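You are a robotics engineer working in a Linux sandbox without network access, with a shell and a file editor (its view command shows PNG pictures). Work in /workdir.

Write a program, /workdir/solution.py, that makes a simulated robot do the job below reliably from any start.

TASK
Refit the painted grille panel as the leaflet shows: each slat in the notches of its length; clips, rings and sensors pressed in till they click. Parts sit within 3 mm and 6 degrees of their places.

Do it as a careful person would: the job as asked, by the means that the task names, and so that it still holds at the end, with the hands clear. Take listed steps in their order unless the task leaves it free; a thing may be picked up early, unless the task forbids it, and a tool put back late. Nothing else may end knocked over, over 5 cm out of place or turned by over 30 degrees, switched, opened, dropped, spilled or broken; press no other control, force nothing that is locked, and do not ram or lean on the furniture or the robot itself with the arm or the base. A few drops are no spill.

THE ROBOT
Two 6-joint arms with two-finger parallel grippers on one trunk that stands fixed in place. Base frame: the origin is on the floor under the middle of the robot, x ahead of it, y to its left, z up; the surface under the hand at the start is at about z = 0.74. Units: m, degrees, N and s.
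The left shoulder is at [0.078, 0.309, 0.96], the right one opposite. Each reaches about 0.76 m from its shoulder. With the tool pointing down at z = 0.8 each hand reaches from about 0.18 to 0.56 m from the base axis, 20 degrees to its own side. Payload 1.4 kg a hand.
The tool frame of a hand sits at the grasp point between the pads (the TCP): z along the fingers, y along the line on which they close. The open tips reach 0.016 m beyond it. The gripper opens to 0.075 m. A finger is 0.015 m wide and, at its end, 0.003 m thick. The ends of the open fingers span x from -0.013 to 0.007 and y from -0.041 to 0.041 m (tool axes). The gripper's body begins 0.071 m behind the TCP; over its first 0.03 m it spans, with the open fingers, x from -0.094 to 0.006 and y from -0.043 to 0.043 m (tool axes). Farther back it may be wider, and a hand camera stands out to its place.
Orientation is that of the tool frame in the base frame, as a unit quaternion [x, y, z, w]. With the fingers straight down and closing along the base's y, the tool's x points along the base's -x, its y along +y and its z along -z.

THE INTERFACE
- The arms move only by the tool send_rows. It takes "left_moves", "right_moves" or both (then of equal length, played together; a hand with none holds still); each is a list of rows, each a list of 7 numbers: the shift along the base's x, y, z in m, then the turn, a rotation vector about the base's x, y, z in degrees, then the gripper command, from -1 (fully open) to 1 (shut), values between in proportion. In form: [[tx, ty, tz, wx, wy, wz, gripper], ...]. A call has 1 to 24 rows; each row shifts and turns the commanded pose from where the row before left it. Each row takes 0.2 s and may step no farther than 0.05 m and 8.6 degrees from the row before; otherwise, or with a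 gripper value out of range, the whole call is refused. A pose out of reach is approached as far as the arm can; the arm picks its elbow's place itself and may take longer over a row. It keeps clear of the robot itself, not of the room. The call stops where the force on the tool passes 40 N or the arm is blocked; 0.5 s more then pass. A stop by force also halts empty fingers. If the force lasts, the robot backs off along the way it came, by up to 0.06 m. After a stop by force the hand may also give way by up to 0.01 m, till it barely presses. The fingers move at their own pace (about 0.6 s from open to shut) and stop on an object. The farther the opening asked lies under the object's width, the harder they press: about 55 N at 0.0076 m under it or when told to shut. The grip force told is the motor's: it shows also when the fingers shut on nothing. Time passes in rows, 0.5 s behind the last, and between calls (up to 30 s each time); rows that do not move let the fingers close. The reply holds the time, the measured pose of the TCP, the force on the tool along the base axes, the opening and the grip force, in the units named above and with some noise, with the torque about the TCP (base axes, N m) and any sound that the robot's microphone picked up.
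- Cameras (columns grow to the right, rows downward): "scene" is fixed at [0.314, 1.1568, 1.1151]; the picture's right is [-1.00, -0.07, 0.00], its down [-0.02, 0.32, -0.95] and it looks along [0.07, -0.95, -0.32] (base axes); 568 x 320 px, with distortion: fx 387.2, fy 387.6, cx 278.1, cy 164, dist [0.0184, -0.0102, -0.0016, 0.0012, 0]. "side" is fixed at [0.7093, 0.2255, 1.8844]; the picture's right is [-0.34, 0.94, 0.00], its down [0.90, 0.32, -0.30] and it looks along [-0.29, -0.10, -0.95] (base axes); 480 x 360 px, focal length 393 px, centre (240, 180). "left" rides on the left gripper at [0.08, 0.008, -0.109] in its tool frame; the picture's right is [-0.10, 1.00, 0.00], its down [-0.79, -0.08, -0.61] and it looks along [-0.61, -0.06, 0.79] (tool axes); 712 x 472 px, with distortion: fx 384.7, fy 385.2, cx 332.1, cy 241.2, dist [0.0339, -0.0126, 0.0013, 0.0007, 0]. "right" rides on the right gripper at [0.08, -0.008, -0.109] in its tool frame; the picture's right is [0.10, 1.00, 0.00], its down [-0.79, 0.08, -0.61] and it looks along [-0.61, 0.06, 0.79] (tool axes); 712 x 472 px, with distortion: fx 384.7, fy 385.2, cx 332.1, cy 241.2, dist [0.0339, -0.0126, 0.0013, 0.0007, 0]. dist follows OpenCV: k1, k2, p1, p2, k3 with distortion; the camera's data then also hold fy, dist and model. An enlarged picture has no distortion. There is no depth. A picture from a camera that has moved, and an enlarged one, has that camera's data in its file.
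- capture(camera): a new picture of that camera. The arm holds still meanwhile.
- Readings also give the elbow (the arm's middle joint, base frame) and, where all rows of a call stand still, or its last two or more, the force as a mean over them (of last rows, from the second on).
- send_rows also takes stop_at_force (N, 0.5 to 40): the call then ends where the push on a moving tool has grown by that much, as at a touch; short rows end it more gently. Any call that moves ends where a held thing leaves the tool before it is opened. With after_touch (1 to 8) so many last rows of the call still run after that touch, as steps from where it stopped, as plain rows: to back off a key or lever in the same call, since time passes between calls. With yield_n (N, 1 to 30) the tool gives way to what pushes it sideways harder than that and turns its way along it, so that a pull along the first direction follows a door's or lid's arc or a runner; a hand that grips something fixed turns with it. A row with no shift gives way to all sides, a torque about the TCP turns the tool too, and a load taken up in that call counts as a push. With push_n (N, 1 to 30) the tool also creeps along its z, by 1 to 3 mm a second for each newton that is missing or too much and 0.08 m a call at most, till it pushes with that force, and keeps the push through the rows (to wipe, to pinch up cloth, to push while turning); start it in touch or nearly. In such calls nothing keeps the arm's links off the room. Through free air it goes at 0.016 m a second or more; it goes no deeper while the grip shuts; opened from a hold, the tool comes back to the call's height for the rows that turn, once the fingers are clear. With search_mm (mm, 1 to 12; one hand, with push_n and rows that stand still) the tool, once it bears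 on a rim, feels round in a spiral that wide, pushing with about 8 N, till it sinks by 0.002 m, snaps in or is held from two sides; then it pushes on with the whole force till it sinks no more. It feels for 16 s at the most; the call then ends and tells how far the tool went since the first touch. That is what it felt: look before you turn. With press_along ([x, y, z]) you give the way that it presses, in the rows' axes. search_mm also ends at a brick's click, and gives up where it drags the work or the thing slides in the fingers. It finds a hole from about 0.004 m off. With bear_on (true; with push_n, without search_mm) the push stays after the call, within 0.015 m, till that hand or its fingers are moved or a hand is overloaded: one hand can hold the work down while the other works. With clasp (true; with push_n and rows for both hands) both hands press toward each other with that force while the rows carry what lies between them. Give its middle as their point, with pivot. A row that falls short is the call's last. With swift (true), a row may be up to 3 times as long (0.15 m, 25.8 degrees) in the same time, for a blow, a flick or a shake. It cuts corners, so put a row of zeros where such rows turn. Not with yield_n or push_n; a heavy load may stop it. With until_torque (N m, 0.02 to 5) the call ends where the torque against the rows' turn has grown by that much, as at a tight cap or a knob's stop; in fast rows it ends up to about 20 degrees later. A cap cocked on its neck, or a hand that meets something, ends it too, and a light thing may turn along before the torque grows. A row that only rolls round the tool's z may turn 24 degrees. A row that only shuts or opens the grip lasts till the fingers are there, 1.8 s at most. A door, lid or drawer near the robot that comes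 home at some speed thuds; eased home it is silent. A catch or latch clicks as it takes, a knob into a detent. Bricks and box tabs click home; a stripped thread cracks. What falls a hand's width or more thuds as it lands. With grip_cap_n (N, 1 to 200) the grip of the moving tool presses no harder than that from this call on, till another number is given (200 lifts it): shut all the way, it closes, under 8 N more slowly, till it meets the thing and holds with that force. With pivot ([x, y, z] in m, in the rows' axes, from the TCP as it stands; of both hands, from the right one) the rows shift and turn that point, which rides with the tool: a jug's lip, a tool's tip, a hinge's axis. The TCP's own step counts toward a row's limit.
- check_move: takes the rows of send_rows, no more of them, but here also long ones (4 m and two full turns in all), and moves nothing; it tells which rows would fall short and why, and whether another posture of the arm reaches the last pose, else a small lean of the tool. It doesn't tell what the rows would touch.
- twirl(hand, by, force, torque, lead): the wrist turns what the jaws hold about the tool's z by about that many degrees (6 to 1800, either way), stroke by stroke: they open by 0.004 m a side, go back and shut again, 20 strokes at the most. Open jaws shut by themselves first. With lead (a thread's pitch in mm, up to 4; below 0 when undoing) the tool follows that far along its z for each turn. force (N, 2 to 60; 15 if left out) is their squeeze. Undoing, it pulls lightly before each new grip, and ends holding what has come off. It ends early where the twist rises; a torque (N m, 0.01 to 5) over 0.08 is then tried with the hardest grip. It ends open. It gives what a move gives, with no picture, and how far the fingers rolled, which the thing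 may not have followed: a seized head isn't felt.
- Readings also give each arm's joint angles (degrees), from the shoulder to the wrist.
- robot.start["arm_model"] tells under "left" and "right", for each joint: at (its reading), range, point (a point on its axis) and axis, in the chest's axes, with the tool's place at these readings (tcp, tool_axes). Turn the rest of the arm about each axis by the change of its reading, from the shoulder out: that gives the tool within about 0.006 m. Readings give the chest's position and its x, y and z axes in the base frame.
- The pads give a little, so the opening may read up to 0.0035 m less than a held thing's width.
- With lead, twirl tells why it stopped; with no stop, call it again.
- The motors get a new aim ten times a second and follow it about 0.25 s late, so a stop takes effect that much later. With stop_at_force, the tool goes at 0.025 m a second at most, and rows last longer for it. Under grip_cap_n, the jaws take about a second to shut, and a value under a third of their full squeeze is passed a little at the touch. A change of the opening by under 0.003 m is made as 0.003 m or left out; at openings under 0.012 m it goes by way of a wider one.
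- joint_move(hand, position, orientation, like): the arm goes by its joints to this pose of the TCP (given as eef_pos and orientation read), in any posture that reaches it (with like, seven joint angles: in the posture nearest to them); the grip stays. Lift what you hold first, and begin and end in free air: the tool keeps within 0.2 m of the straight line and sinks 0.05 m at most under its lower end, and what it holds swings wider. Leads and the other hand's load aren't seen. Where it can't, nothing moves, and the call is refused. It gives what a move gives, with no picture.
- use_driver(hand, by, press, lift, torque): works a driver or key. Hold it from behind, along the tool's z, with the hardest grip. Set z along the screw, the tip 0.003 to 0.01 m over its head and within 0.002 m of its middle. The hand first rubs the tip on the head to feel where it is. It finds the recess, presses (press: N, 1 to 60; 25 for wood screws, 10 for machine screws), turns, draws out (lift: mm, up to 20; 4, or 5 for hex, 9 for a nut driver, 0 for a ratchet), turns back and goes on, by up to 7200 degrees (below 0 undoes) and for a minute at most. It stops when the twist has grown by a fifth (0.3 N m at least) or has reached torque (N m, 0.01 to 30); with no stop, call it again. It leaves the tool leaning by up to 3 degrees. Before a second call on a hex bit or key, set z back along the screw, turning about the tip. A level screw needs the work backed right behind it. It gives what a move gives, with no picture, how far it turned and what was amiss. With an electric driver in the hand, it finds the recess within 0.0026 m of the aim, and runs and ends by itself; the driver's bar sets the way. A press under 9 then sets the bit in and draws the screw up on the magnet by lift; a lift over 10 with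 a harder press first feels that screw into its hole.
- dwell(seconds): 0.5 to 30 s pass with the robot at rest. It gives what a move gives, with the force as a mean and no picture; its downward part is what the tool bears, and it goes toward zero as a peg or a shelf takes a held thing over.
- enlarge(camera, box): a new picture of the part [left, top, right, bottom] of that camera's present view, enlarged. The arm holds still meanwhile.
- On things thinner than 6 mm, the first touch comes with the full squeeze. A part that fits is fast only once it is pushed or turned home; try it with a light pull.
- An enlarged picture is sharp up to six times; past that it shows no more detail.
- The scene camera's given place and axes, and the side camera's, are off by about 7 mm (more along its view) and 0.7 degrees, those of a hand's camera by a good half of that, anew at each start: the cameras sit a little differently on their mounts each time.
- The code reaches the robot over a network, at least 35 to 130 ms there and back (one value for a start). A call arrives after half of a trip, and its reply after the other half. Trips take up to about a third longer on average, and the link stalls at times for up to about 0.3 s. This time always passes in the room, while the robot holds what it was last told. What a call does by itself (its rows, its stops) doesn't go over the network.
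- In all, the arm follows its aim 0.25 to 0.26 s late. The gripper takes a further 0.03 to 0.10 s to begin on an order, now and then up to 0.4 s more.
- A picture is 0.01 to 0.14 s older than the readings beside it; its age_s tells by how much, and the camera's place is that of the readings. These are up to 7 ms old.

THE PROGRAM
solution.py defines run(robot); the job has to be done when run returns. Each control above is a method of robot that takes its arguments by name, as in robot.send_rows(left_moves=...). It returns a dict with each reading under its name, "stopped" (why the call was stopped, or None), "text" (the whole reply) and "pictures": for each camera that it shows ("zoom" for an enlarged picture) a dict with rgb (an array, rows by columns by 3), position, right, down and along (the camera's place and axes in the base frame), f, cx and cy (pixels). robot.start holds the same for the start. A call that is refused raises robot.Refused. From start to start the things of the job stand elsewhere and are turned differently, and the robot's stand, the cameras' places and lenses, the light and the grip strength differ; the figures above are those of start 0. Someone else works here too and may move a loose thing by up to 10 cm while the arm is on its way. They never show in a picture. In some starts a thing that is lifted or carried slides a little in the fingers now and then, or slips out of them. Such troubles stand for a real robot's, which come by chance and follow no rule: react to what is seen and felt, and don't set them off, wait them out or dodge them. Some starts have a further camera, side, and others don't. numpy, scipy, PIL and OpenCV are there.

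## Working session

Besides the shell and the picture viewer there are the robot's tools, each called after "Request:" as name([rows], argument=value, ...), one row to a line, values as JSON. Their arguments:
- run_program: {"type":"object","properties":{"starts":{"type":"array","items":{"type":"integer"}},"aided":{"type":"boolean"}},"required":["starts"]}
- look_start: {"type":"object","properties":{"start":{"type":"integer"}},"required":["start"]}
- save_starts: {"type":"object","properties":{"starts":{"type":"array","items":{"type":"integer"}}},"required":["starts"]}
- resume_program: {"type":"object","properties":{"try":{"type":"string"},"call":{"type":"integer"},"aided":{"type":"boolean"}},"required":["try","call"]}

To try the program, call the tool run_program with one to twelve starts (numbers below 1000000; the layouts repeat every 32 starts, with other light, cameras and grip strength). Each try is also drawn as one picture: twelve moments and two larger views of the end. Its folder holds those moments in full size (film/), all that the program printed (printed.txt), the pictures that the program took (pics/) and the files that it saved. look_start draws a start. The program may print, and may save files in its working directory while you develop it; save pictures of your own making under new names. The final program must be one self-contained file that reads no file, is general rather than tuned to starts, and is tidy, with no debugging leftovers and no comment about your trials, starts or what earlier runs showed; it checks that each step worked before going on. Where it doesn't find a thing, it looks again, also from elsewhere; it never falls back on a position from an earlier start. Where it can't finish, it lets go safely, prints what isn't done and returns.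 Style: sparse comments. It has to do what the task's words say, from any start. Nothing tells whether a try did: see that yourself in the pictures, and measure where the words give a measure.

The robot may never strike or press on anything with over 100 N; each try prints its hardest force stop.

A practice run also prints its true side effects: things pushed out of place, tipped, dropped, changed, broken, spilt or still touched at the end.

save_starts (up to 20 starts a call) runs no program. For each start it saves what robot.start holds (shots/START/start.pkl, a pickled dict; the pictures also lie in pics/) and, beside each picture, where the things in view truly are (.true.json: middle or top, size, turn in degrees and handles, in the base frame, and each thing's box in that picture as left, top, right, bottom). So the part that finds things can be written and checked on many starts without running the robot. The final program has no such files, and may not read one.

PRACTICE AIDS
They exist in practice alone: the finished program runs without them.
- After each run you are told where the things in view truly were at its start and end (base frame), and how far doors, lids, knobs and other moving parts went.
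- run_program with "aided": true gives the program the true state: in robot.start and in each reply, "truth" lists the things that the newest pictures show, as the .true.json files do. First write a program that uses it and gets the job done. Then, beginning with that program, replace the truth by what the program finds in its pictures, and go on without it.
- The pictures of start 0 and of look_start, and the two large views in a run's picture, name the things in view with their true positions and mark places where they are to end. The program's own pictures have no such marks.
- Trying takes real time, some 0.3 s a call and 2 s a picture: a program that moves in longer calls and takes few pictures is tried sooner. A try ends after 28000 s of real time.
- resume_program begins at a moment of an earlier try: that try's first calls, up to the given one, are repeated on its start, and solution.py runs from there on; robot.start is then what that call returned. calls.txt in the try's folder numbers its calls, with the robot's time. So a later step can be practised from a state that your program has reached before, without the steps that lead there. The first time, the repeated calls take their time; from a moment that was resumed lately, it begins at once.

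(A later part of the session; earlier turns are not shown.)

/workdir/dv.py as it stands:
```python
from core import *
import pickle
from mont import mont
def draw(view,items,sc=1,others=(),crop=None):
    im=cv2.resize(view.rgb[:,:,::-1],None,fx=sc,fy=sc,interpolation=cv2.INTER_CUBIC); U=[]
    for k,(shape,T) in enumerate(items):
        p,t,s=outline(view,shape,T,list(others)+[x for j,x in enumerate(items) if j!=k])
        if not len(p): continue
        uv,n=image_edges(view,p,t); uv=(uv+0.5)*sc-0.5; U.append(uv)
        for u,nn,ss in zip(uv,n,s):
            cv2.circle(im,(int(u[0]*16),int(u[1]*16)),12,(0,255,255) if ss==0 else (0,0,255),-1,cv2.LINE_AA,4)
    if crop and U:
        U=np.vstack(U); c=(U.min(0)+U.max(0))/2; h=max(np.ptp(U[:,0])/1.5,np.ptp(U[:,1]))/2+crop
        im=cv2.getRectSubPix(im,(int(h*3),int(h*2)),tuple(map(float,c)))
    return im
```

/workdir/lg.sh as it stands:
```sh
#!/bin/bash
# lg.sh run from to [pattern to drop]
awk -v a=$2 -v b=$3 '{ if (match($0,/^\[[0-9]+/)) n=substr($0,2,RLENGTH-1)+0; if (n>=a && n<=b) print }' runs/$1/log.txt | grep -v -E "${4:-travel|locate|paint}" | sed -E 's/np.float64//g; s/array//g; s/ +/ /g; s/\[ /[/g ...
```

Request:
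run_program(starts=[96,97,98,99,100,101,102,103,104,105,106,107], aided=true)

```text
start 96: the program ran to its end; ended at 883 s after 524 calls; force stops 0; side effects: none; picture: runs/019_start96/film.png
truly, at the start (base frame, m): shortest slat middle [0.324, 0.035, 0.751], turned -92.0 degrees; short slat middle [0.247, 0.34, 0.751], turned -87.0 degrees; long slat middle [0.273, 0.088, 0.751], turned -82.0 degrees; longest slat middle [0.329, 0.337, 0.751], turned -95.0 degrees; side trim middle [0.305, 0.647, 0.748], turned -94.0 degrees; fog light middle [0.526, 0.501, 0.757], turned 80.0 degrees; side trim middle [0.367, -0.111, 0.748], turned -84.0 degrees; fog light middle [0.533, -0.104, 0.757], turned 120.0 degrees; fog light ring middle [0.369, 0.512, 0.747], turned 160.0 degrees; fog light ring middle [0.558, -0.294, 0.747], turned -130.0 degrees; parking sensor middle [0.444, 0.494, 0.753], turned 25.0 degrees; parking sensor middle [0.601, 0.463, 0.753], turned 101.0 degrees; push clip middle [0.443, -0.295, 0.749], turned 96.0 degrees; push clip middle [0.607, 0.116, 0.749], turned 87.0 degrees; push clip middle [0.379, -0.156, 0.749], turned -11.0 degrees; push clip middle [0.341, -0.211, 0.749], turned 81.0 degrees
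truly, at the end (base frame, m): shortest slat middle [0.441, 0.201, 0.771], turned -90.0 degrees; short slat middle [0.468, 0.201, 0.771], turned 90.0 degrees; long slat middle [0.493, 0.201, 0.771], turned -90.0 degrees; longest slat middle [0.519, 0.201, 0.771], turned 90.0 degrees; side trim middle [0.481, 0.31, 0.778], turned -76.0 degrees; fog light middle [0.503, 0.381, 0.771], turned -10.0 degrees; side trim middle [0.48, 0.09, 0.778], turned -104.0 degrees; fog light middle [0.501, 0.019, 0.771], turned 162.0 degrees; fog light ring middle [0.503, 0.381, 0.777], turned 163.0 degrees; fog light ring middle [0.501, 0.019, 0.777], turned -100.0 degrees; parking sensor middle [0.435, 0.034, 0.767], turned 46.0 degrees; parking sensor middle [0.437, 0.366, 0.767], turned 100.0 degrees; push clip middle [0.536, 0.076, 0.776], turned -174.0 degrees; push clip middle [0.538, 0.324, 0.776], turned 146.0 degrees; push clip middle [0.423, 0.105, 0.776], turned 166.0 degrees; push clip middle [0.424, 0.296, 0.776], turned -155.0 degrees

start 97: the program ran to its end; ended at 962 s after 563 calls; force stops 0; side effects: none; picture: runs/019_start97/film.png
truly, at the start (base frame, m): shortest slat middle [0.357, -0.069, 0.751], turned -94.0 degrees; short slat middle [0.313, 0.195, 0.751], turned -90.0 degrees; long slat middle [0.314, -0.07, 0.751], turned -86.0 degrees; longest slat middle [0.381, 0.199, 0.751], turned 80.0 degrees; side trim middle [0.454, 0.422, 0.748], turned 161.0 degrees; fog light middle [0.691, 0.403, 0.757], turned 78.0 degrees; side trim middle [0.463, -0.209, 0.748], turned -80.0 degrees; fog light middle [0.646, -0.118, 0.757], turned 179.0 degrees; fog light ring middle [0.533, 0.587, 0.747], turned 144.0 degrees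; fog light ring middle [0.443, -0.417, 0.747], turned 172.0 degrees; parking sensor middle [0.621, 0.484, 0.753], turned -68.0 degrees; parking sensor middle [0.389, 0.496, 0.753], turned 68.0 degrees; push clip middle [0.398, -0.12, 0.749], turned -114.0 degrees; push clip middle [0.643, -0.171, 0.749], turned -174.0 degrees; push clip middle [0.557, -0.361, 0.749], turned -149.0 degrees; push clip middle [0.345, -0.257, 0.749], turned -147.0 degrees
truly, at the end (base frame, m): shortest slat middle [0.49, 0.101, 0.771], turned -89.0 degrees; short slat middle [0.517, 0.1, 0.771], turned -90.0 degrees; long slat middle [0.542, 0.102, 0.771], turned -89.0 degrees; longest slat middle [0.569, 0.102, 0.771], turned 91.0 degrees; side trim middle [0.529, 0.21, 0.778], turned 105.0 degrees; fog light middle [0.549, 0.282, 0.771], turned 68.0 degrees; side trim middle [0.531, -0.009, 0.778], turned -103.0 degrees; fog light middle [0.555, -0.081, 0.771], turned 159.0 degrees; fog light ring middle [0.55, 0.282, 0.777], turned 129.0 degrees; fog light ring middle [0.554, -0.08, 0.777], turned -167.0 degrees; parking sensor middle [0.488, -0.066, 0.767], turned -66.0 degrees; parking sensor middle [0.484, 0.266, 0.767], turned 68.0 degrees; push clip middle [0.474, 0.004, 0.776], turned 127.0 degrees; push clip middle [0.589, -0.023, 0.776], turned 169.0 degrees; push clip middle [0.585, 0.226, 0.776], turned 165.0 degrees; push clip middle [0.472, 0.196, 0.776], turned -170.0 degrees
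Trying again: a push clip wasn't gripped.

start 98: the program ran to its end; ended at 984 s after 603 calls; force stops 0; side effects: none; picture: runs/019_start98/film.png
truly, at the start (base frame, m): shortest slat middle [0.315, 0.131, 0.751], turned -88.0 degrees; short slat middle [0.257, 0.38, 0.751], turned -101.0 degrees; long slat middle [0.276, 0.022, 0.751], turned -85.0 degrees; longest slat middle [0.35, 0.383, 0.751], turned -87.0 degrees; side trim middle [0.376, 0.61, 0.748], turned 4.0 degrees; fog light middle [0.574, 0.525, 0.757], turned 93.0 degrees; side trim middle [0.577, -0.249, 0.748], turned -70.0 degrees; fog light middle [0.617, 0.31, 0.757], turned 142.0 degrees; fog light ring middle [0.483, 0.575, 0.747], turned -165.0 degrees; fog light ring middle [0.67, 0.021, 0.747], turned -93.0 degrees; parking sensor middle [0.539, 0.721, 0.753], turned -67.0 degrees; parking sensor middle [0.454, 0.663, 0.753], turned -72.0 degrees; push clip middle [0.377, 0.041, 0.749], turned -160.0 degrees; push clip middle [0.594, 0.045, 0.749], turned -137.0 degrees; push clip middle [0.368, 0.11, 0.749], turned 178.0 degrees; push clip middle [0.688, -0.107, 0.749], turned -15.0 degrees
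truly, at the end (base frame, m): shortest slat middle [0.441, 0.249, 0.771], turned 91.0 degrees; short slat middle [0.467, 0.249, 0.771], turned -89.0 degrees; long slat middle [0.493, 0.249, 0.771], turned 90.0 degrees; longest slat middle [0.519, 0.249, 0.771], turned -90.0 degrees; side trim middle [0.479, 0.36, 0.778], turned -76.0 degrees; fog light middle [0.503, 0.069, 0.771], turned 91.0 degrees; side trim middle [0.48, 0.14, 0.778], turned -104.0 degrees; fog light middle [0.5, 0.431, 0.771], turned 146.0 degrees; fog light ring middle [0.5, 0.431, 0.777], turned 153.0 degrees; fog light ring middle [0.503, 0.069, 0.777], turned -123.0 degrees; parking sensor middle [0.437, 0.083, 0.767], turned -105.0 degrees; parking sensor middle [0.434, 0.415, 0.767], turned -140.0 degrees; push clip middle [0.538, 0.126, 0.776], turned 166.0 degrees; push clip middle [0.422, 0.345, 0.776], turned -179.0 degrees; push clip middle [0.536, 0.374, 0.776], turned -169.0 degrees; push clip middle [0.424, 0.153, 0.776], turned 162.0 degrees

start 99: the program ran to its end; ended at 1029 s after 606 calls; force stops 0; side effects: none; picture: runs/019_start99/film.png
truly, at the start (base frame, m): shortest slat middle [0.358, -0.236, 0.751], turned 172.0 degrees; short slat middle [0.248, 0.105, 0.751], turned -84.0 degrees; long slat middle [0.351, 0.088, 0.751], turned -83.0 degrees; longest slat middle [0.357, 0.377, 0.751], turned 13.0 degrees; side trim middle [0.647, 0.514, 0.748], turned 119.0 degrees; fog light middle [0.617, 0.293, 0.757], turned 179.0 degrees; side trim middle [0.704, -0.275, 0.748], turned 43.0 degrees; fog light middle [0.613, 0.054, 0.757], turned -176.0 degrees; fog light ring middle [0.734, 0.392, 0.747], turned -111.0 degrees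; fog light ring middle [0.569, -0.223, 0.747], turned -94.0 degrees; parking sensor middle [0.418, 0.469, 0.753], turned 91.0 degrees; parking sensor middle [0.351, 0.484, 0.753], turned -21.0 degrees; push clip middle [0.564, -0.412, 0.749], turned -106.0 degrees; push clip middle [0.266, -0.301, 0.749], turned -164.0 degrees; push clip middle [0.369, -0.084, 0.749], turned -151.0 degrees; push clip middle [0.307, -0.342, 0.749], turned 159.0 degrees
truly, at the end (base frame, m): shortest slat middle [0.442, 0.099, 0.771], turned -89.0 degrees; short slat middle [0.468, 0.1, 0.771], turned -89.0 degrees; long slat middle [0.493, 0.1, 0.771], turned -89.0 degrees; longest slat middle [0.519, 0.101, 0.771], turned -89.0 degrees; side trim middle [0.479, 0.21, 0.778], turned 105.0 degrees; fog light middle [0.499, 0.281, 0.771], turned -176.0 degrees; side trim middle [0.482, -0.01, 0.778], turned 77.0 degrees; fog light middle [0.505, -0.081, 0.771], turned 144.0 degrees; fog light ring middle [0.5, 0.281, 0.777], turned -108.0 degrees; fog light ring middle [0.504, -0.081, 0.777], turned -75.0 degrees; parking sensor middle [0.434, 0.265, 0.767], turned 91.0 degrees; parking sensor middle [0.438, -0.067, 0.767], turned 41.0 degrees; push clip middle [0.424, 0.003, 0.776], turned -166.0 degrees; push clip middle [0.422, 0.195, 0.776], turned -160.0 degrees; push clip middle [0.535, 0.225, 0.776], turned -155.0 degrees; push clip middle [0.539, -0.023, 0.776], turned -79.0 degrees
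Trying again: a short slat isn't in its seat.
Trying again: a short slat isn't in its seat.

start 100: the program ran to its end; ended at 1038 s after 602 calls; force stops 1, the hardest at 40 N; side effects: none; picture: runs/019_start100/film.png
truly, at the start (base frame, m): shortest slat middle [0.291, -0.039, 0.751], turned -82.0 degrees; short slat middle [0.212, 0.177, 0.751], turned -84.0 degrees; long slat middle [0.224, -0.106, 0.751], turned -96.0 degrees; longest slat middle [0.29, 0.205, 0.751], turned -88.0 degrees; side trim middle [0.261, 0.43, 0.748], turned -78.0 degrees; fog light middle [0.386, 0.493, 0.757], turned 114.0 degrees; side trim middle [0.342, -0.198, 0.748], turned 95.0 degrees; fog light middle [0.667, -0.177, 0.757], turned 71.0 degrees; fog light ring middle [0.507, 0.427, 0.747], turned -150.0 degrees; fog light ring middle [0.534, -0.21, 0.747], turned 68.0 degrees; parking sensor middle [0.419, 0.393, 0.753], turned 117.0 degrees; parking sensor middle [0.319, 0.528, 0.753], turned 89.0 degrees; push clip middle [0.512, -0.367, 0.749], turned 132.0 degrees; push clip middle [0.232, -0.25, 0.749], turned -59.0 degrees; push clip middle [0.545, -0.051, 0.749], turned 102.0 degrees; push clip middle [0.342, -0.338, 0.749], turned -93.0 degrees
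truly, at the end (base frame, m): shortest slat middle [0.391, 0.101, 0.771], turned -89.0 degrees; short slat middle [0.417, 0.1, 0.771], turned -89.0 degrees; long slat middle [0.443, 0.102, 0.771], turned -89.0 degrees; longest slat middle [0.469, 0.102, 0.771], turned -89.0 degrees; side trim middle [0.429, 0.211, 0.778], turned -75.0 degrees; fog light middle [0.449, 0.282, 0.771], turned 114.0 degrees; side trim middle [0.431, -0.009, 0.778], turned 77.0 degrees; fog light middle [0.454, -0.08, 0.771], turned 72.0 degrees; fog light ring middle [0.45, 0.282, 0.777], turned -145.0 degrees; fog light ring middle [0.454, -0.08, 0.777], turned 4.0 degrees; parking sensor middle [0.388, -0.066, 0.767], turned 159.0 degrees; parking sensor middle [0.384, 0.266, 0.767], turned 87.0 degrees; push clip middle [0.374, 0.004, 0.776], turned -169.0 degrees; push clip middle [0.485, 0.226, 0.776], turned -158.0 degrees; push clip middle [0.372, 0.196, 0.776], turned 177.0 degrees; push clip middle [0.489, -0.023, 0.776], turned 175.0 degrees

start 101: the program ran to its end; ended at 1013 s after 641 calls; force stops 0; side effects: none; picture: runs/019_start101/film.png
truly, at the start (base frame, m): shortest slat middle [0.285, -0.04, 0.751], turned -90.0 degrees; short slat middle [0.213, 0.2, 0.751], turned -91.0 degrees; long slat middle [0.223, -0.035, 0.751], turned -78.0 degrees; longest slat middle [0.275, 0.234, 0.751], turned 88.0 degrees; side trim middle [0.377, 0.599, 0.748], turned -108.0 degrees; fog light middle [0.249, 0.498, 0.757], turned -114.0 degrees; side trim middle [0.326, -0.148, 0.748], turned -180.0 degrees; fog light middle [0.366, -0.409, 0.757], turned 160.0 degrees; fog light ring middle [0.439, 0.405, 0.747], turned 41.0 degrees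; fog light ring middle [0.644, -0.298, 0.747], turned -72.0 degrees; parking sensor middle [0.492, 0.504, 0.753], turned -136.0 degrees; parking sensor middle [0.571, 0.398, 0.753], turned -12.0 degrees; push clip middle [0.458, -0.216, 0.749], turned -54.0 degrees; push clip middle [0.287, -0.306, 0.749], turned -9.0 degrees; push clip middle [0.567, -0.178, 0.749], turned -123.0 degrees; push clip middle [0.577, -0.045, 0.749], turned 41.0 degrees
truly, at the end (base frame, m): shortest slat middle [0.391, 0.101, 0.771], turned -90.0 degrees; short slat middle [0.417, 0.1, 0.771], turned -90.0 degrees; long slat middle [0.443, 0.1, 0.771], turned -90.0 degrees; longest slat middle [0.468, 0.102, 0.771], turned 90.0 degrees; side trim middle [0.43, 0.211, 0.778], turned -76.0 degrees; fog light middle [0.451, 0.282, 0.771], turned -114.0 degrees; side trim middle [0.429, -0.009, 0.778], turned 76.0 degrees; fog light middle [0.452, -0.08, 0.771], turned -140.0 degrees; fog light ring middle [0.452, 0.282, 0.777], turned 42.0 degrees; fog light ring middle [0.452, -0.08, 0.777], turned -72.0 degrees; parking sensor middle [0.386, -0.065, 0.767], turned -136.0 degrees; parking sensor middle [0.386, 0.267, 0.767], turned -122.0 degrees; push clip middle [0.373, 0.197, 0.776], turned -146.0 degrees; push clip middle [0.487, 0.225, 0.776], turned -145.0 degrees; push clip middle [0.487, -0.023, 0.776], turned 165.0 degrees; push clip middle [0.373, 0.005, 0.776], turned 153.0 degrees
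Trying again: a fog light ring isn't where it was.

start 102: the program ran to its end; ended at 2271 s after 1160 calls; force stops 0; side effects: none; picture: runs/019_start102/film.png
truly, at the start (base frame, m): shortest slat middle [0.36, -0.017, 0.751], turned -98.0 degrees; short slat middle [0.368, 0.263, 0.751], turned -88.0 degrees; long slat middle [0.425, 0.037, 0.751], turned -93.0 degrees; longest slat middle [0.295, 0.217, 0.751], turned -88.0 degrees; side trim middle [0.415, 0.609, 0.748], turned -150.0 degrees; fog light middle [0.446, 0.43, 0.757], turned 105.0 degrees; side trim middle [0.499, -0.182, 0.748], turned 92.0 degrees; fog light middle [0.656, 0.107, 0.757], turned -27.0 degrees; fog light ring middle [0.574, 0.56, 0.747], turned 39.0 degrees; fog light ring middle [0.687, -0.198, 0.747], turned -80.0 degrees; parking sensor middle [0.361, 0.423, 0.753], turned -127.0 degrees; parking sensor middle [0.414, 0.319, 0.753], turned 127.0 degrees; push clip middle [0.337, -0.154, 0.749], turned -19.0 degrees; push clip middle [0.415, -0.253, 0.749], turned -102.0 degrees; push clip middle [0.32, -0.239, 0.749], turned -117.0 degrees; push clip middle [0.67, -0.027, 0.749], turned 127.0 degrees
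truly, at the end (base frame, m): shortest slat middle [0.491, 0.15, 0.771], turned -90.0 degrees; short slat middle [0.517, 0.149, 0.771], turned 90.0 degrees; long slat middle [0.543, 0.15, 0.771], turned -90.0 degrees; longest slat middle [0.569, 0.151, 0.771], turned 90.0 degrees; side trim middle [0.529, 0.26, 0.778], turned 105.0 degrees; fog light middle [0.552, 0.331, 0.771], turned -155.0 degrees; side trim middle [0.53, 0.039, 0.778], turned 76.0 degrees; fog light middle [0.553, -0.031, 0.771], turned -6.0 degrees; fog light ring middle [0.552, 0.331, 0.777], turned 7.0 degrees; fog light ring middle [0.553, -0.031, 0.777], turned -91.0 degrees; parking sensor middle [0.486, 0.316, 0.767], turned -130.0 degrees; parking sensor middle [0.487, -0.016, 0.767], turned -164.0 degrees; push clip middle [0.587, 0.026, 0.776], turned 174.0 degrees; push clip middle [0.415, -0.253, 0.749], turned -102.0 degrees; push clip middle [0.473, 0.054, 0.776], turned -170.0 degrees; push clip middle [0.67, -0.027, 0.749], turned 127.0 degrees
Trying again: a push clip isn't where it was.
Trying again: a push clip isn't where it was.
Trying again: a push clip can't be reached as planned.
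Trying again: a push clip can't be reached as planned.
Trying again: a push clip isn't where it was.
Trying again: a push clip wasn't gripped.
Trying again: a push clip lies where it can't be taken.
Trying again: a push clip wasn't gripped.
Trying again: a push clip wasn't gripped.
Trying again: a push clip wasn't gripped.
Trying again: a push clip isn't where it was.
Trying again: a push clip lies where it can't be taken.
Trying again: a push clip lies where it can't be taken.
Trying again: a push clip wasn't gripped.
Trying again: a push clip lies where it can't be taken.
Trying again: a push clip can't be reached as planned.
Trying again: a push clip can't be reached as planned.
Trying again: a push clip wasn't gripped.
Trying again: a push clip wasn't gripped.
Trying again: a push clip wasn't gripped.
Trying again: a push clip wasn't gripped.
Trying again: a push clip wasn't gripped.
FAILED a push clip can't be found or fitted

start 103: the program ran to its end; ended at 1705 s after 930 calls; force stops 0; side effects: none; picture: runs/019_start103/film.png
truly, at the start (base frame, m): shortest slat middle [0.347, -0.038, 0.751], turned -90.0 degrees; short slat middle [0.347, 0.247, 0.751], turned -83.0 degrees; long slat middle [0.309, -0.026, 0.751], turned -95.0 degrees; longest slat middle [0.406, 0.229, 0.751], turned -92.0 degrees; side trim middle [0.347, 0.466, 0.748], turned 165.0 degrees; fog light middle [0.498, 0.536, 0.757], turned -85.0 degrees; side trim middle [0.384, -0.238, 0.748], turned 173.0 degrees; fog light middle [0.67, -0.026, 0.757], turned 94.0 degrees; fog light ring middle [0.664, 0.199, 0.747], turned -87.0 degrees; fog light ring middle [0.493, -0.387, 0.747], turned 164.0 degrees; parking sensor middle [0.636, 0.562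, 0.753], turned -128.0 degrees; parking sensor middle [0.654, 0.314, 0.753], turned 33.0 degrees; push clip middle [0.607, -0.244, 0.749], turned 176.0 degrees; push clip middle [0.663, -0.084, 0.749], turned -140.0 degrees; push clip middle [0.579, -0.147, 0.75], turned -50.0 degrees; push clip middle [0.5, -0.23, 0.749], turned 134.0 degrees
truly, at the end (base frame, m): shortest slat middle [0.491, 0.102, 0.771], turned -90.0 degrees; short slat middle [0.518, 0.102, 0.771], turned -90.0 degrees; long slat middle [0.543, 0.102, 0.771], turned -90.0 degrees; longest slat middle [0.57, 0.102, 0.771], turned -90.0 degrees; side trim middle [0.379, -0.185, 0.748], turned 61.0 degrees; fog light middle [0.551, 0.282, 0.771], turned -137.0 degrees; side trim middle [0.53, 0.211, 0.778], turned -75.0 degrees; fog light middle [0.553, -0.08, 0.771], turned 35.0 degrees; fog light ring middle [0.552, 0.282, 0.777], turned -85.0 degrees; fog light ring middle [0.553, -0.08, 0.777], turned -164.0 degrees; parking sensor middle [0.487, -0.065, 0.767], turned -147.0 degrees; parking sensor middle [0.486, 0.267, 0.767], turned 34.0 degrees; push clip middle [0.588, -0.023, 0.776], turned -155.0 degrees; push clip middle [0.473, 0.197, 0.776], turned 167.0 degrees; push clip middle [0.587, 0.226, 0.776], turned 145.0 degrees; push clip middle [0.474, 0.005, 0.776], turned 167.0 degrees
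Trying again: a longest slat can't be told from the others.
Trying again: a side trim slipped out of the fingers.
Trying again: a side trim slipped out of the fingers.
Trying again: a side trim wasn't taken over.
Trying again: a side trim was put back.
Trying again: a side trim wasn't taken over.
Trying again: a side trim was put back.
Trying again: a side trim isn't where it was.
Trying again: a side trim wasn't taken over.
Trying again: a side trim was put back.
Trying again: a side trim was put back.
Trying again: a side trim was put back.
Trying again: a side trim wasn't taken over.
Trying again: a side trim was put back.
Trying again: a side trim wasn't taken over.
Trying again: a side trim was put back.
Trying again: a side trim wasn't taken over.
Trying again: a side trim was put back.
FAILED a side trim can't be found or fitted
Trying again: a push clip can't be reached as planned.
Trying again: a fog light slipped out of the fingers.
Trying again: a fog light can't be put in place with this hold.
Trying again: a fog light was put back.

start 104: the program ran to its end; ended at 1098 s after 673 calls; force stops 0; side effects: none; picture: runs/019_start104/film.png
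truly, at the start (base frame, m): shortest slat middle [0.414, 0.015, 0.751], turned -90.0 degrees; short slat middle [0.328, 0.308, 0.751], turned -87.0 degrees; long slat middle [0.32, 0.02, 0.751], turned -84.0 degrees; longest slat middle [0.384, 0.307, 0.751], turned -100.0 degrees; side trim middle [0.488, 0.505, 0.748], turned -92.0 degrees; fog light middle [0.361, 0.553, 0.757], turned 60.0 degrees; side trim middle [0.369, -0.114, 0.748], turned 0.0 degrees; fog light middle [0.674, -0.163, 0.757], turned 96.0 degrees; fog light ring middle [0.755, 0.365, 0.747], turned -133.0 degrees; fog light ring middle [0.346, -0.303, 0.747], turned -161.0 degrees; parking sensor middle [0.64, 0.489, 0.753], turned -52.0 degrees; parking sensor middle [0.491, 0.665, 0.753], turned -165.0 degrees; push clip middle [0.533, -0.176, 0.749], turned 131.0 degrees; push clip middle [0.425, -0.323, 0.749], turned 71.0 degrees; push clip middle [0.525, -0.289, 0.749], turned 91.0 degrees; push clip middle [0.647, 0.019, 0.749], turned -161.0 degrees
truly, at the end (base frame, m): shortest slat middle [0.491, 0.151, 0.771], turned -90.0 degrees; short slat middle [0.517, 0.15, 0.771], turned 90.0 degrees; long slat middle [0.543, 0.151, 0.771], turned -90.0 degrees; longest slat middle [0.569, 0.151, 0.771], turned 90.0 degrees; side trim middle [0.531, 0.04, 0.778], turned -103.0 degrees; fog light middle [0.55, 0.331, 0.771], turned 120.0 degrees; side trim middle [0.529, 0.261, 0.778], turned 105.0 degrees; fog light middle [0.553, -0.03, 0.771], turned 85.0 degrees; fog light ring middle [0.55, 0.332, 0.777], turned -66.0 degrees; fog light ring middle [0.553, -0.03, 0.777], turned -146.0 degrees; parking sensor middle [0.484, 0.316, 0.767], turned -81.0 degrees; parking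 sensor middle [0.487, -0.016, 0.767], turned 177.0 degrees; push clip middle [0.472, 0.246, 0.776], turned -134.0 degrees; push clip middle [0.588, 0.027, 0.776], turned 179.0 degrees; push clip middle [0.473, 0.054, 0.776], turned -179.0 degrees; push clip middle [0.586, 0.275, 0.776], turned -172.0 degrees
Trying again: a fog light ring can't be reached as planned.
Trying again: a fog light ring was put back.
Trying again: a fog light ring can't be reached as planned.
Trying again: a fog light ring was put back.
Trying again: a fog light ring was put back.
Trying again: a parking sensor can't be put in place with this hold.
Trying again: a parking sensor was put back.

start 105: the program ran to its end; ended at 1174 s after 684 calls; force stops 0; side effects: none; picture: runs/019_start105/film.png
truly, at the start (base frame, m): shortest slat middle [0.287, 0.063, 0.751], turned -91.0 degrees; short slat middle [0.321, 0.249, 0.751], turned -91.0 degrees; long slat middle [0.23, 0.003, 0.751], turned -81.0 degrees; longest slat middle [0.259, 0.328, 0.751], turned -84.0 degrees; side trim middle [0.254, 0.501, 0.748], turned -97.0 degrees; fog light middle [0.367, 0.578, 0.757], turned -11.0 degrees; side trim middle [0.251, -0.239, 0.748], turned 39.0 degrees; fog light middle [0.346, -0.103, 0.757], turned -23.0 degrees; fog light ring middle [0.516, 0.559, 0.747], turned -2.0 degrees; fog light ring middle [0.497, -0.093, 0.747], turned -99.0 degrees; parking sensor middle [0.473, 0.498, 0.753], turned -98.0 degrees; parking sensor middle [0.245, 0.603, 0.753], turned -105.0 degrees; push clip middle [0.586, -0.181, 0.749], turned 18.0 degrees; push clip middle [0.425, -0.119, 0.749], turned -17.0 degrees; push clip middle [0.35, -0.263, 0.749], turned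 144.0 degrees; push clip middle [0.6, -0.054, 0.749], turned -92.0 degrees
truly, at the end (base frame, m): shortest slat middle [0.392, 0.199, 0.771], turned -90.0 degrees; short slat middle [0.417, 0.199, 0.771], turned 90.0 degrees; long slat middle [0.444, 0.199, 0.771], turned -90.0 degrees; longest slat middle [0.469, 0.199, 0.771], turned 90.0 degrees; side trim middle [0.431, 0.309, 0.778], turned -76.0 degrees; fog light middle [0.453, 0.018, 0.771], turned -2.0 degrees; side trim middle [0.431, 0.089, 0.778], turned -104.0 degrees; fog light middle [0.452, 0.379, 0.771], turned -34.0 degrees; fog light ring middle [0.452, 0.38, 0.777], turned -120.0 degrees; fog light ring middle [0.453, 0.018, 0.777], turned -20.0 degrees; parking sensor middle [0.386, 0.365, 0.767], turned -100.0 degrees; parking sensor middle [0.387, 0.033, 0.767], turned -104.0 degrees; push clip middle [0.374, 0.103, 0.776], turned 161.0 degrees; push clip middle [0.373, 0.295, 0.776], turned 117.0 degrees; push clip middle [0.488, 0.075, 0.776], turned 162.0 degrees; push clip middle [0.487, 0.323, 0.776], turned -173.0 degrees
Trying again: a short slat isn't in its seat.
Trying again: a short slat isn't in its seat.

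start 106: the program ran to its end; ended at 1074 s after 660 calls; force stops 0; side effects: none; picture: runs/019_start106/film.png
truly, at the start (base frame, m): shortest slat middle [0.381, -0.033, 0.751], turned -92.0 degrees; short slat middle [0.353, 0.282, 0.751], turned 87.0 degrees; long slat middle [0.301, 0.096, 0.751], turned -85.0 degrees; longest slat middle [0.385, 0.29, 0.751], turned -90.0 degrees; side trim middle [0.642, 0.574, 0.748], turned 15.0 degrees; fog light middle [0.426, 0.512, 0.757], turned 118.0 degrees; side trim middle [0.327, -0.224, 0.748], turned 19.0 degrees; fog light middle [0.731, -0.205, 0.757], turned -156.0 degrees; fog light ring middle [0.543, 0.582, 0.747], turned -95.0 degrees; fog light ring middle [0.555, -0.334, 0.747], turned -70.0 degrees; parking sensor middle [0.422, 0.154, 0.753], turned 95.0 degrees; parking sensor middle [0.652, 0.334, 0.753], turned 61.0 degrees; push clip middle [0.425, 0.09, 0.749], turned -99.0 degrees; push clip middle [0.65, 0.057, 0.749], turned -130.0 degrees; push clip middle [0.396, -0.211, 0.749], turned 162.0 degrees; push clip middle [0.491, -0.159, 0.749], turned -123.0 degrees
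truly, at the end (base frame, m): shortest slat middle [0.491, 0.15, 0.771], turned -90.0 degrees; short slat middle [0.517, 0.15, 0.771], turned -90.0 degrees; long slat middle [0.543, 0.151, 0.771], turned -90.0 degrees; longest slat middle [0.57, 0.151, 0.771], turned 90.0 degrees; side trim middle [0.53, 0.26, 0.778], turned -76.0 degrees; fog light middle [0.551, 0.331, 0.771], turned 16.0 degrees; side trim middle [0.531, 0.04, 0.778], turned 76.0 degrees; fog light middle [0.554, -0.031, 0.771], turned -155.0 degrees; fog light ring middle [0.551, 0.331, 0.777], turned -104.0 degrees; fog light ring middle [0.554, -0.031, 0.777], turned -40.0 degrees; parking sensor middle [0.485, 0.316, 0.767], turned 97.0 degrees; parking sensor middle [0.488, -0.016, 0.767], turned 61.0 degrees; push clip middle [0.588, 0.026, 0.776], turned -163.0 degrees; push clip middle [0.587, 0.275, 0.776], turned 170.0 degrees; push clip middle [0.474, 0.054, 0.776], turned -168.0 degrees; push clip middle [0.473, 0.246, 0.776], turned -152.0 degrees
Trying again: a side trim slipped out of the fingers.
Trying again: a push clip was put back.
Trying again: a push clip was put back.

start 107: the program ran to its end; ended at 1138 s after 662 calls; force stops 0; side effects: none; picture: runs/019_start107/film.png
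truly, at the start (base frame, m): shortest slat middle [0.316, -0.019, 0.751], turned -99.0 degrees; short slat middle [0.275, 0.22, 0.751], turned -81.0 degrees; long slat middle [0.262, -0.028, 0.751], turned -84.0 degrees; longest slat middle [0.346, 0.288, 0.751], turned -88.0 degrees; side trim middle [0.669, 0.459, 0.748], turned -3.0 degrees; fog light middle [0.349, 0.472, 0.757], turned 179.0 degrees; side trim middle [0.391, -0.196, 0.748], turned -75.0 degrees; fog light middle [0.617, 0.123, 0.757], turned 81.0 degrees; fog light ring middle [0.549, 0.537, 0.747], turned 97.0 degrees; fog light ring middle [0.412, -0.397, 0.747], turned 6.0 degrees; parking sensor middle [0.454, 0.417, 0.753], turned -174.0 degrees; parking sensor middle [0.47, 0.508, 0.753], turned 135.0 degrees; push clip middle [0.51, -0.206, 0.749], turned 78.0 degrees; push clip middle [0.267, -0.176, 0.749], turned -96.0 degrees; push clip middle [0.321, -0.303, 0.749], turned -166.0 degrees; push clip middle [0.595, -0.003, 0.749], turned 22.0 degrees
truly, at the end (base frame, m): shortest slat middle [0.441, 0.1, 0.771], turned -90.0 degrees; short slat middle [0.467, 0.101, 0.771], turned -90.0 degrees; long slat middle [0.492, 0.102, 0.771], turned -90.0 degrees; longest slat middle [0.518, 0.102, 0.771], turned 90.0 degrees; side trim middle [0.48, 0.211, 0.778], turned -76.0 degrees; fog light middle [0.5, 0.282, 0.771], turned 179.0 degrees; side trim middle [0.48, -0.009, 0.778], turned -104.0 degrees; fog light middle [0.503, -0.079, 0.771], turned 43.0 degrees; fog light ring middle [0.5, 0.282, 0.777], turned 23.0 degrees; fog light ring middle [0.503, -0.08, 0.777], turned 117.0 degrees; parking sensor middle [0.437, -0.065, 0.767], turned 37.0 degrees; parking sensor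 middle [0.434, 0.267, 0.767], turned 136.0 degrees; push clip middle [0.537, -0.023, 0.776], turned -81.0 degrees; push clip middle [0.422, 0.196, 0.776], turned -179.0 degrees; push clip middle [0.536, 0.226, 0.776], turned -165.0 degrees; push clip middle [0.423, 0.005, 0.776], turned 149.0 degrees
Trying again: a shortest slat slipped out of the fingers.
Trying again: a longest slat slipped out of the fingers.
Trying again: a side trim isn't in its seat.
```

```bash
cd /workdir; W=210 ./lg.sh 019_start102 45 56 "locate|paint|travel" | grep stock; grep -n "costs" runs/019_start102/log.txt | head -12 | cut -c1-200;  W=210 ./lg.sh 019_start102 215 470 "locate|paint|travel|sink|present|wider" | head -120
```

```text
[53 86s] stock [('longest s', 0.82, -234, 67), ('short sla', 0.79, -162, 112), ('shortest ', 0.69, -170, -167), ('long slat', 0.62, -105, -114), ('side trim', 0.89, -116, 461), ('side trim', 0.82, -30, -332), (
60:[56 103s] costs [[1.8]] 0 0 0
93:[84 160s] costs [[0.2]] 0 0 0
126:[115 218s] costs [[1.4]] 0 0 0
157:[144 270s] costs [[3.0]] 0 0 0
193:[172 320s] costs [[2.0, 2.0], [5.5, 2.2]] 0 0 0
222:[200 376s] costs [[2.2]] 0 0 1
266:[242 466s] costs [[4.0, 5.8, 3.7, 3.7], [inf, inf, inf, inf], [inf, inf, inf, inf], [5.0, 6.0, 5.0, 5.1]] 0 3 1
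306:[275 524s] costs [[inf, inf, inf], [inf, inf, inf], [2.4, 6.0, 2.4]] 2 2 1
340:[303 573s] costs [[inf, inf], [inf, inf]] 1 1 0
358:[313 598s] costs [[inf, inf], [inf, inf]] 1 1 0
418:[364 697s] costs [[inf, inf], [inf, inf]] 1 1 0
426:[366 707s] costs [[inf, inf], [9.4, 9.4]] 1 0 0
[215 398s] hold 0.76 62 [0.0 -0.1 0.0 0.0 0.1 -0.2] width 16.8 True
[215 398s] truth-est [-12.0 -2.2 3.4] z 0.803 tilt 8 est 9.2 yaw -1.2
[219 406s] ENTERED side trim [3.2 2.9 5.1] [-0.1 2.4 3.5 0.3 0.2 0.] [-3.7 -2.3 5.5]
[219 406s] truth-est [-12.9 -1.5 3.7] z 0.792 tilt 8 est 8.6 yaw 0.2
[222 421s] HEIGHT side trim 4.0 [8.3 3.7 4.9 0.1 -1.6 0.] [2.1 2.2 8.4]
[222 421s] truth-est [-11.0 -4.8 5.8] z 0.785 tilt 0 est 1.4 yaw -0.8
[224 423s] put 0.0 (34, 0, -13)
[226 424s] hold 0.69 62 [-0.5 -0.0 -0.1 0.0 0.0 -0.] width 16.8 True
[226 424s] truth-est [-11.9 -2.4 5.1] z 0.795 tilt 7 est 7.9 yaw -0.1
[231 433s] ENTERED side trim [3.9 2.2 4.] [0.1 1.3 2.7 0.2 -0.4 -0.2] [-3.1 -2.1 2.1]
[231 433s] truth-est [-11.4 -0.9 5.6] z 0.793 tilt 8 est 9.1 yaw -0.6
[234 448s] HEIGHT side trim -1.9 [3.4 -0.6 -1.3 -0.5 -0.8 -0.] [1.1 0.9 1.6]
[234 448s] truth-est [-11.5 -2.9 6.4] z 0.779 tilt 0 est 0.8 yaw -0.8
[242 466s] SITS side trim [(0.82, 237, (1.3)), (0.82, 237, (1.4))] 1.0 [True, True]
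[242 466s] truth-est [-8.2 -3.4 4.] z 0.778 tilt 0 est 0.2 yaw -0.8
[242 466s] costs [[4.0, 5.8, 3.7, 3.7], [inf, inf, inf, inf], [inf, inf, inf, inf], [5.0, 6.0, 5.0, 5.1]] 0 3 1
[242 466s] take right push clip cost 3.7 tilt (-35, 0, 160) miss [139.5 346.5 -187.8 45.5 -35.8 -135.4]
[246 479s] spot push clip 0.84 (0.84, 1.0, 70) moved [-1.1 1.6 4.5] False
[246 479s] take right push clip cost 3.9 tilt (-34, 0, 161) miss [0.1 1.6 0.3 0.7 1.1 0.3]
[250 483s] at part [-0.2 -0.7 -0.1 -0.0 -0.0 -0.]
[251 484s] gripped 17.2
[253 485s] SLID? 0.34 50 0.9 47
[253 485s] SLID? 0.9 47 0.92 47
[253 485s] hold 0.9 47 [-2.4 -0.1 -2.2 0.2 -1.0 -0.3] width 17.2 False
[253 485s] truth-est [-11.3 -4.2 2.4] z 0.774 tilt 90 est 89.8 yaw 
[253 485s] put 0.2 (56, 0, -10)
[256 496s] hold 0.75 47 [0.0 0.1 -0.0 0.0 -0.1 -0.] width 17.2 True
[256 496s] truth-est [-7.1 -5.1 4.1] z 0.802 tilt 0 est 0.4 yaw 
[258 496s] hold 0.87 39 [0.1 -0.0 -0.1 0.0 0.1 -0.] width 17.2 True
[258 496s] truth-est [-7.4 -5.2 4.] z 0.795 tilt 0 est 0.2 yaw 
[260 498s] dip 0 [-1.0 0.] [-0.1 -0.2 14.4 0.3 0.1 -0.1]
[264 506s] HEIGHT push clip 2.4
[264 506s] truth-est [-7.3 -4.4 3.8] z 0.778 tilt 0 est 0.3 yaw 
[266 508s] push left 4.1 (30, 0, -30)
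[269 518s] SITS push clip [(0.89, 51, (1.6)), (0.87, 50, (1.7))] 1.0 [True]
[269 518s] truth-est [-8.7 -4.5 5.5] z 0.777 tilt 0 est 0.2 yaw 
[273 522s] heard snap
[273 522s] pushed [1.2 -0.4 -3.0 -0.6 -0.4 0.2] True [-3.7 1.4 16.4]
[273 522s] truth-est [-8.7 -4.5 4.5] z 0.776 tilt 2 est 0.2 yaw 
[275 524s] costs [[inf, inf, inf], [inf, inf, inf], [2.4, 6.0, 2.4]] 2 2 1
[275 524s] take right push clip cost 2.4 tilt (-33, 0, 64) miss [146.8 271.1 -187.6 -2.5 51.0 112.7]
[278 534s] spot push clip 0.9 (0.9, 1.0, 72) moved [-2.3 2.6 2.7] False
[278 534s] take right push clip cost 2.4 tilt (-33, 0, 64) miss [-1.2 2.4 1.1 0.5 -0.8 -0.1]
[282 538s] at part [0.7 0.3 0.3 -0.1 0.0 0.1]
[283 539s] gripped 17.2
[285 540s] hold 0.9 48 [-1.3 -0.1 -1.7 -0.1 -0.6 0.1] width 17.2 False
[285 540s] truth-est [-13.3 -1.9 2.4] z 0.775 tilt 90 est 89.7 yaw 
[285 540s] put 0.2 (57, 0, 0)
[288 548s] hold 0.85 47 [0.0 -0.0 -0.0 -0.0 -0.1 0.] width 17.2 True
[288 548s] truth-est [-7.3 -3.8 3.4] z 0.797 tilt 1 est 0.4 yaw 
[290 549s] dip 0 [-1.0 0.] [-0.3 0.0 14.2 0.2 -0.2 -0.1]
[293 556s] HEIGHT push clip 1.4
[293 556s] truth-est [-7.1 -1.9 3.7] z 0.777 tilt 1 est 0.4 yaw 
[295 558s] push left 0.0 (0, 0, 70)
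[298 568s] SITS push clip [(0.6, 40, (0.7)), (0.61, 40, (1.5))] 1.0 [True]
[298 568s] truth-est [-9.4 -4.1 5.2] z 0.777 tilt 0 est 0.2 yaw 
[301 571s] heard snap
[301 571s] pushed [-1.2 -0.7 -3.0 -1.1 0.7 0.1] True [1.8 2.2 18.4]
[301 571s] truth-est [-9.4 -4.1 4.2] z 0.776 tilt 0 est 0.2 yaw 
[303 573s] costs [[inf, inf], [inf, inf]] 1 1 0
[303 573s] staging left 288 10.3 2.0 [-220.0 32.]
[303 573s] staging right 288 4.8 2.0 [-226.0 -191.]
[303 573s] take right push clip cost 1.8 tilt (31, 0, -11) miss [236.4 241.6 -187.6 -11.4 -19.2 43.9]
[306 582s] spot push clip 0.39 (0.39, 1.0, 71) moved [2.4 -4.9 -0.8] True
[306 582s] TROUBLE a push clip isn't where it was
[306 582s] truth-est [-15.8 -0.9 3.4] z 0.749 tilt 90 est 89.7 yaw 
[313 598s] found [('push clip', False, 0.74, (0.74, 1.0, 72), [-119.0, -404.0, -21.0], 83), ('push clip', False, 0.46, (0.57, 0.82, 60), [-102.0, -397.0, -20.0], 95), ('push clip', True, 0.38, (0.52, 0.54, 127,
[313 598s] stock [('push clip', 0.89, 140, -176), ('push clip', 0.56, -114, -404), ('fog light', 0.81, 126, -43), ('fog light', 0.69, 157, -348), ('fog light', 0.65, 41, 411), ('parking s', 0.86, -116, 169), ('
[313 598s] costs [[inf, inf], [inf, inf]] 1 1 0
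[313 598s] staging left 288 22.0 2.0 [-226.0 -91.]
[313 598s] staging right 288 33.6 2.0 [-189.0 -174.]
[313 598s] take left push clip cost 18.9 tilt (48, 0, -30) miss [216.3 -746.7 -188.4 10.6 -44.4 -82.2]
[317 615s] spot push clip 0.32 (0.32, 1.0, 69) moved [9.3 -3.3 -3.2] False
[317 615s] TROUBLE a push clip isn't where it was
[317 615s] truth-est [-16.7 -1.9 0.7] z 0.749 tilt 90 est 179.7 yaw 
[326 636s] found [('push clip', False, 0.71, (0.71, 1.0, 73), [-118.0, -405.0, -20.0], 90), ('push clip', False, 0.49, (0.49, 1.0, 44), [-107.0, -394.0, -17.0], 180), ('push clip', False, 0.41, (0.41, 1.0, 74),
[326 636s] stock [('push clip', 0.89, 140, -176), ('push clip', 0.49, -107, -394), ('fog light', 0.81, 126, -43), ('fog light', 0.69, 157, -348), ('fog light', 0.65, 41, 411), ('parking s', 0.86, -116, 169), ('
[364 697s] stock [('push clip', 0.88, 137, -180), ('push clip', 0.52, -117, -404), ('fog light', 0.89, 126, -46), ('fog light', 0.75, -82, 281), ('fog light', 0.69, 153, -349), ('fog light', 0.63, 46, 411), ('p
[364 697s] costs [[inf, inf], [inf, inf]] 1 1 0
[364 697s] staging left 288 inf 2.0 [-226.0 -191.]
[364 697s] staging right 288 13.0 2.0 [-226.0 -191.]
[364 697s] take right push clip cost 10.0 tilt (50, 8, -21) miss [-116.2 45.7 -141.4 -59.3 -42.4 80.3]
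[366 707s] spot push clip 0.59 (0.59, 1.0, 48) moved [-1.7 -2.0 3.7] True
[366 707s] TROUBLE a push clip can't be reached as planned
[366 707s] costs [[inf, inf], [9.4, 9.4]] 1 0 0
[366 707s] staging left 288 inf 2.0 [-226.0 -191.]
[366 707s] staging right 288 6.7 2.0 [-129.0 -214.]
[366 707s] take right push clip cost 3.7 tilt (-6, 0, -10) miss [-1.7 3.9 6.5 3.0 56.2 6.]
[368 713s] spot push clip 0.59 (0.59, 1.0, 72) moved [0.4 1.9 0.] True
[368 713s] TROUBLE a push clip can't be reached as planned
[368 713s] costs [[inf, inf], [inf, inf]] 1 1 0
[368 713s] staging left 288 13.7 2.0 [-220.0 32.]
[368 713s] staging right 288 11.8 2.0 [-226.0 -191.]
[368 713s] take right push clip cost 8.8 tilt (30, 0, -12) miss [5.8 2.0 -6.6 -6.4 -34.3 -1.8]
[370 716s] spot push clip 0.47 (0.47, 1.0, 59) moved [1.5 0.6 0.] True
[370 716s] TROUBLE a push clip isn't where it was
[370 716s] truth-est [-12.4 -2.3 3.7] z 0.749 tilt 90 est 90.5 yaw 
[376 729s] found [('push clip', False, 0.77, (0.77, 1.0, 66), [-120.0, -403.0, -21.0], 88), ('push clip', False, 0.4, (0.4, 1.0, 74), [-270.0, -371.0, -21.0], 90), ('push clip', False, 0.39, (0.39, 1.0, 31), [-
[376 729s] stock [('push clip', 0.88, 137, -180), ('push clip', 0.4, -270, -371), ('fog light', 0.89, 126, -46), ('fog light', 0.75, -82, 281), ('fog light', 0.69, 153, -349), ('fog light', 0.63, 46, 411), ('pa
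[414 791s] stock [('push clip', 0.88, 137, -180), ('push clip', 0.48, -389, -175), ('fog light', 0.88, 126, -46), ('fog light', 0.76, -82, 281), ('fog light', 0.67, 153, -350), ('fog light', 0.64, 44, 410), ('p
[421 808s] found [('push clip', False, 0.85, (0.85, 1.0, 50), [-119.0, -404.0, -20.0], 90), ('push clip', False, 0.35, (0.45, 0.79, 72), [-15.0, -245.0, -21.0], 82)]
[421 808s] stock [('push clip', 0.88, 137, -180), ('push clip', 0.48, -389, -175), ('fog light', 0.88, 126, -46), ('fog light', 0.76, -82, 281), ('fog light', 0.67, 153, -350), ('fog light', 0.64, 44, 410), ('p
[429 832s] found [('push clip', True, 0.48, (0.72, 1.0, 44, 0.88, 38, 0.61), [-1.0, 85.0, 9.0], 99), ('push clip', True, 0.43, (0.64, 1.0, 59, 0.94, 50, 0.61), [0.0, 53.0, 14.0], 138), ('push clip', False, 0.37
[429 832s] stock [('push clip', 0.88, 137, -180), ('push clip', 0.48, -1, 85), ('fog light', 0.9, 125, -46), ('fog light', 0.76, -82, 281), ('fog light', 0.67, 153, -350), ('fog light', 0.64, 44, 410), ('parkin
[436 858s] found [('push clip', False, 0.78, (0.78, 1.0, 77), [137.0, -180.0, -20.0], 92), ('push clip', True, 0.51, (0.54, 1.0, 89, 0.96, 87, 0.57), [-25.0, -81.0, 15.0], 114), ('push clip', True, 0.48, (0.5, 
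[436 858s] stock [('push clip', 0.88, 137, -180), ('push clip', 0.51, -25, -81), ('fog light', 0.9, 125, -46), ('fog light', 0.76, -82, 281), ('fog light', 0.67, 153, -350), ('fog light', 0.64, 44, 410), ('park
[436 858s] costs [[inf, inf]] 0 0 0
[436 858s] staging left 288 inf 2.0 [-226.0 -191.]
[436 858s] staging right 288 inf 2.0 [-226.0 -191.]
[436 858s] RESCUE push clip [9.4 10.4] [-25.0 -81.0 15.] -0.41
[436 858s] take left push clip cost 9.4 tilt (23, -16, 7) miss [311.7 -414.1 -157.7 -5.7 -23.3 -52.6]
[439 878s] spot push clip 0.45 (0.5, 0.9, 15) moved [0.5 -1.9 0.1] True
[439 878s] take left push clip cost 11.1 tilt (23, -16, 27) miss [3.1 -3.6 -0.3 0.1 0.1 20.6]
[441 880s] spot push clip 0.53 (0.58, 0.91, 16) moved [2.2 0.2 -0.9] True
[441 880s] take left push clip cost 6.5 tilt (6, 0, 80) miss [3.1 -17.0 0.9 -3.4 24.7 56.6]
[443 883s] spot push clip 0.48 (0.48, 1.0, 32) moved [1.8 0.3 -0.5] True
[443 883s] take left push clip cost 6.4 tilt (6, 0, 80) miss [-1.7 8.8 -1.5 -0.2 -0.2 0.]
[448 888s] at part [0.0 -0.3 0.1 -0.2 -0.2 -0.1]
[449 890s] gripped 0.0
[451 892s] TROUBLE a push clip wasn't gripped
```

```bash
cd /workdir && cat sh.py | head -50; python3 sh.py 019_start102 tmp/a.png 3 520 spot306 spot317 spot366 spot368 spot370 spot278
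```

```text
# sh.py run out cols sc names... : overlays of kept fits
from dv import *
import sys
K={k.name:k for k in KINDS}
run,out,cols,w=sys.argv[1],sys.argv[2],int(sys.argv[3]),int(sys.argv[4]); ims=[]
for n in sys.argv[5:]:
    n,*opt=n.split(':'); opt=''.join(opt)
    p,name,T=pickle.load(open(f'runs/{run}/{n}.pkl','rb'))[:3]; v=unpack(p)
    items=[(K[name].shape,T)]+([(PANEL,np.eye(4))] if 'p' in opt else [])
    if 'n' in opt: im=v.rgb[:,:,::-1].copy()
    else: im=draw(v,items,3 if 'c' in opt else 2,others=[] if 'p' in opt else [(PANEL,np.eye(4))],crop=60 if 'c' in opt else None)
    if 'g' in opt: im=(255*(im/255.)**0.6).astype(np.uint8)
    im=np.ascontiguousarray(im); cv2.putText(im,n,(4,int(im.shape[1]/30)),0,im.shape[1]/900,(0,255,0),2); ims.append(im)
mont(ims,out,cols,w)
```

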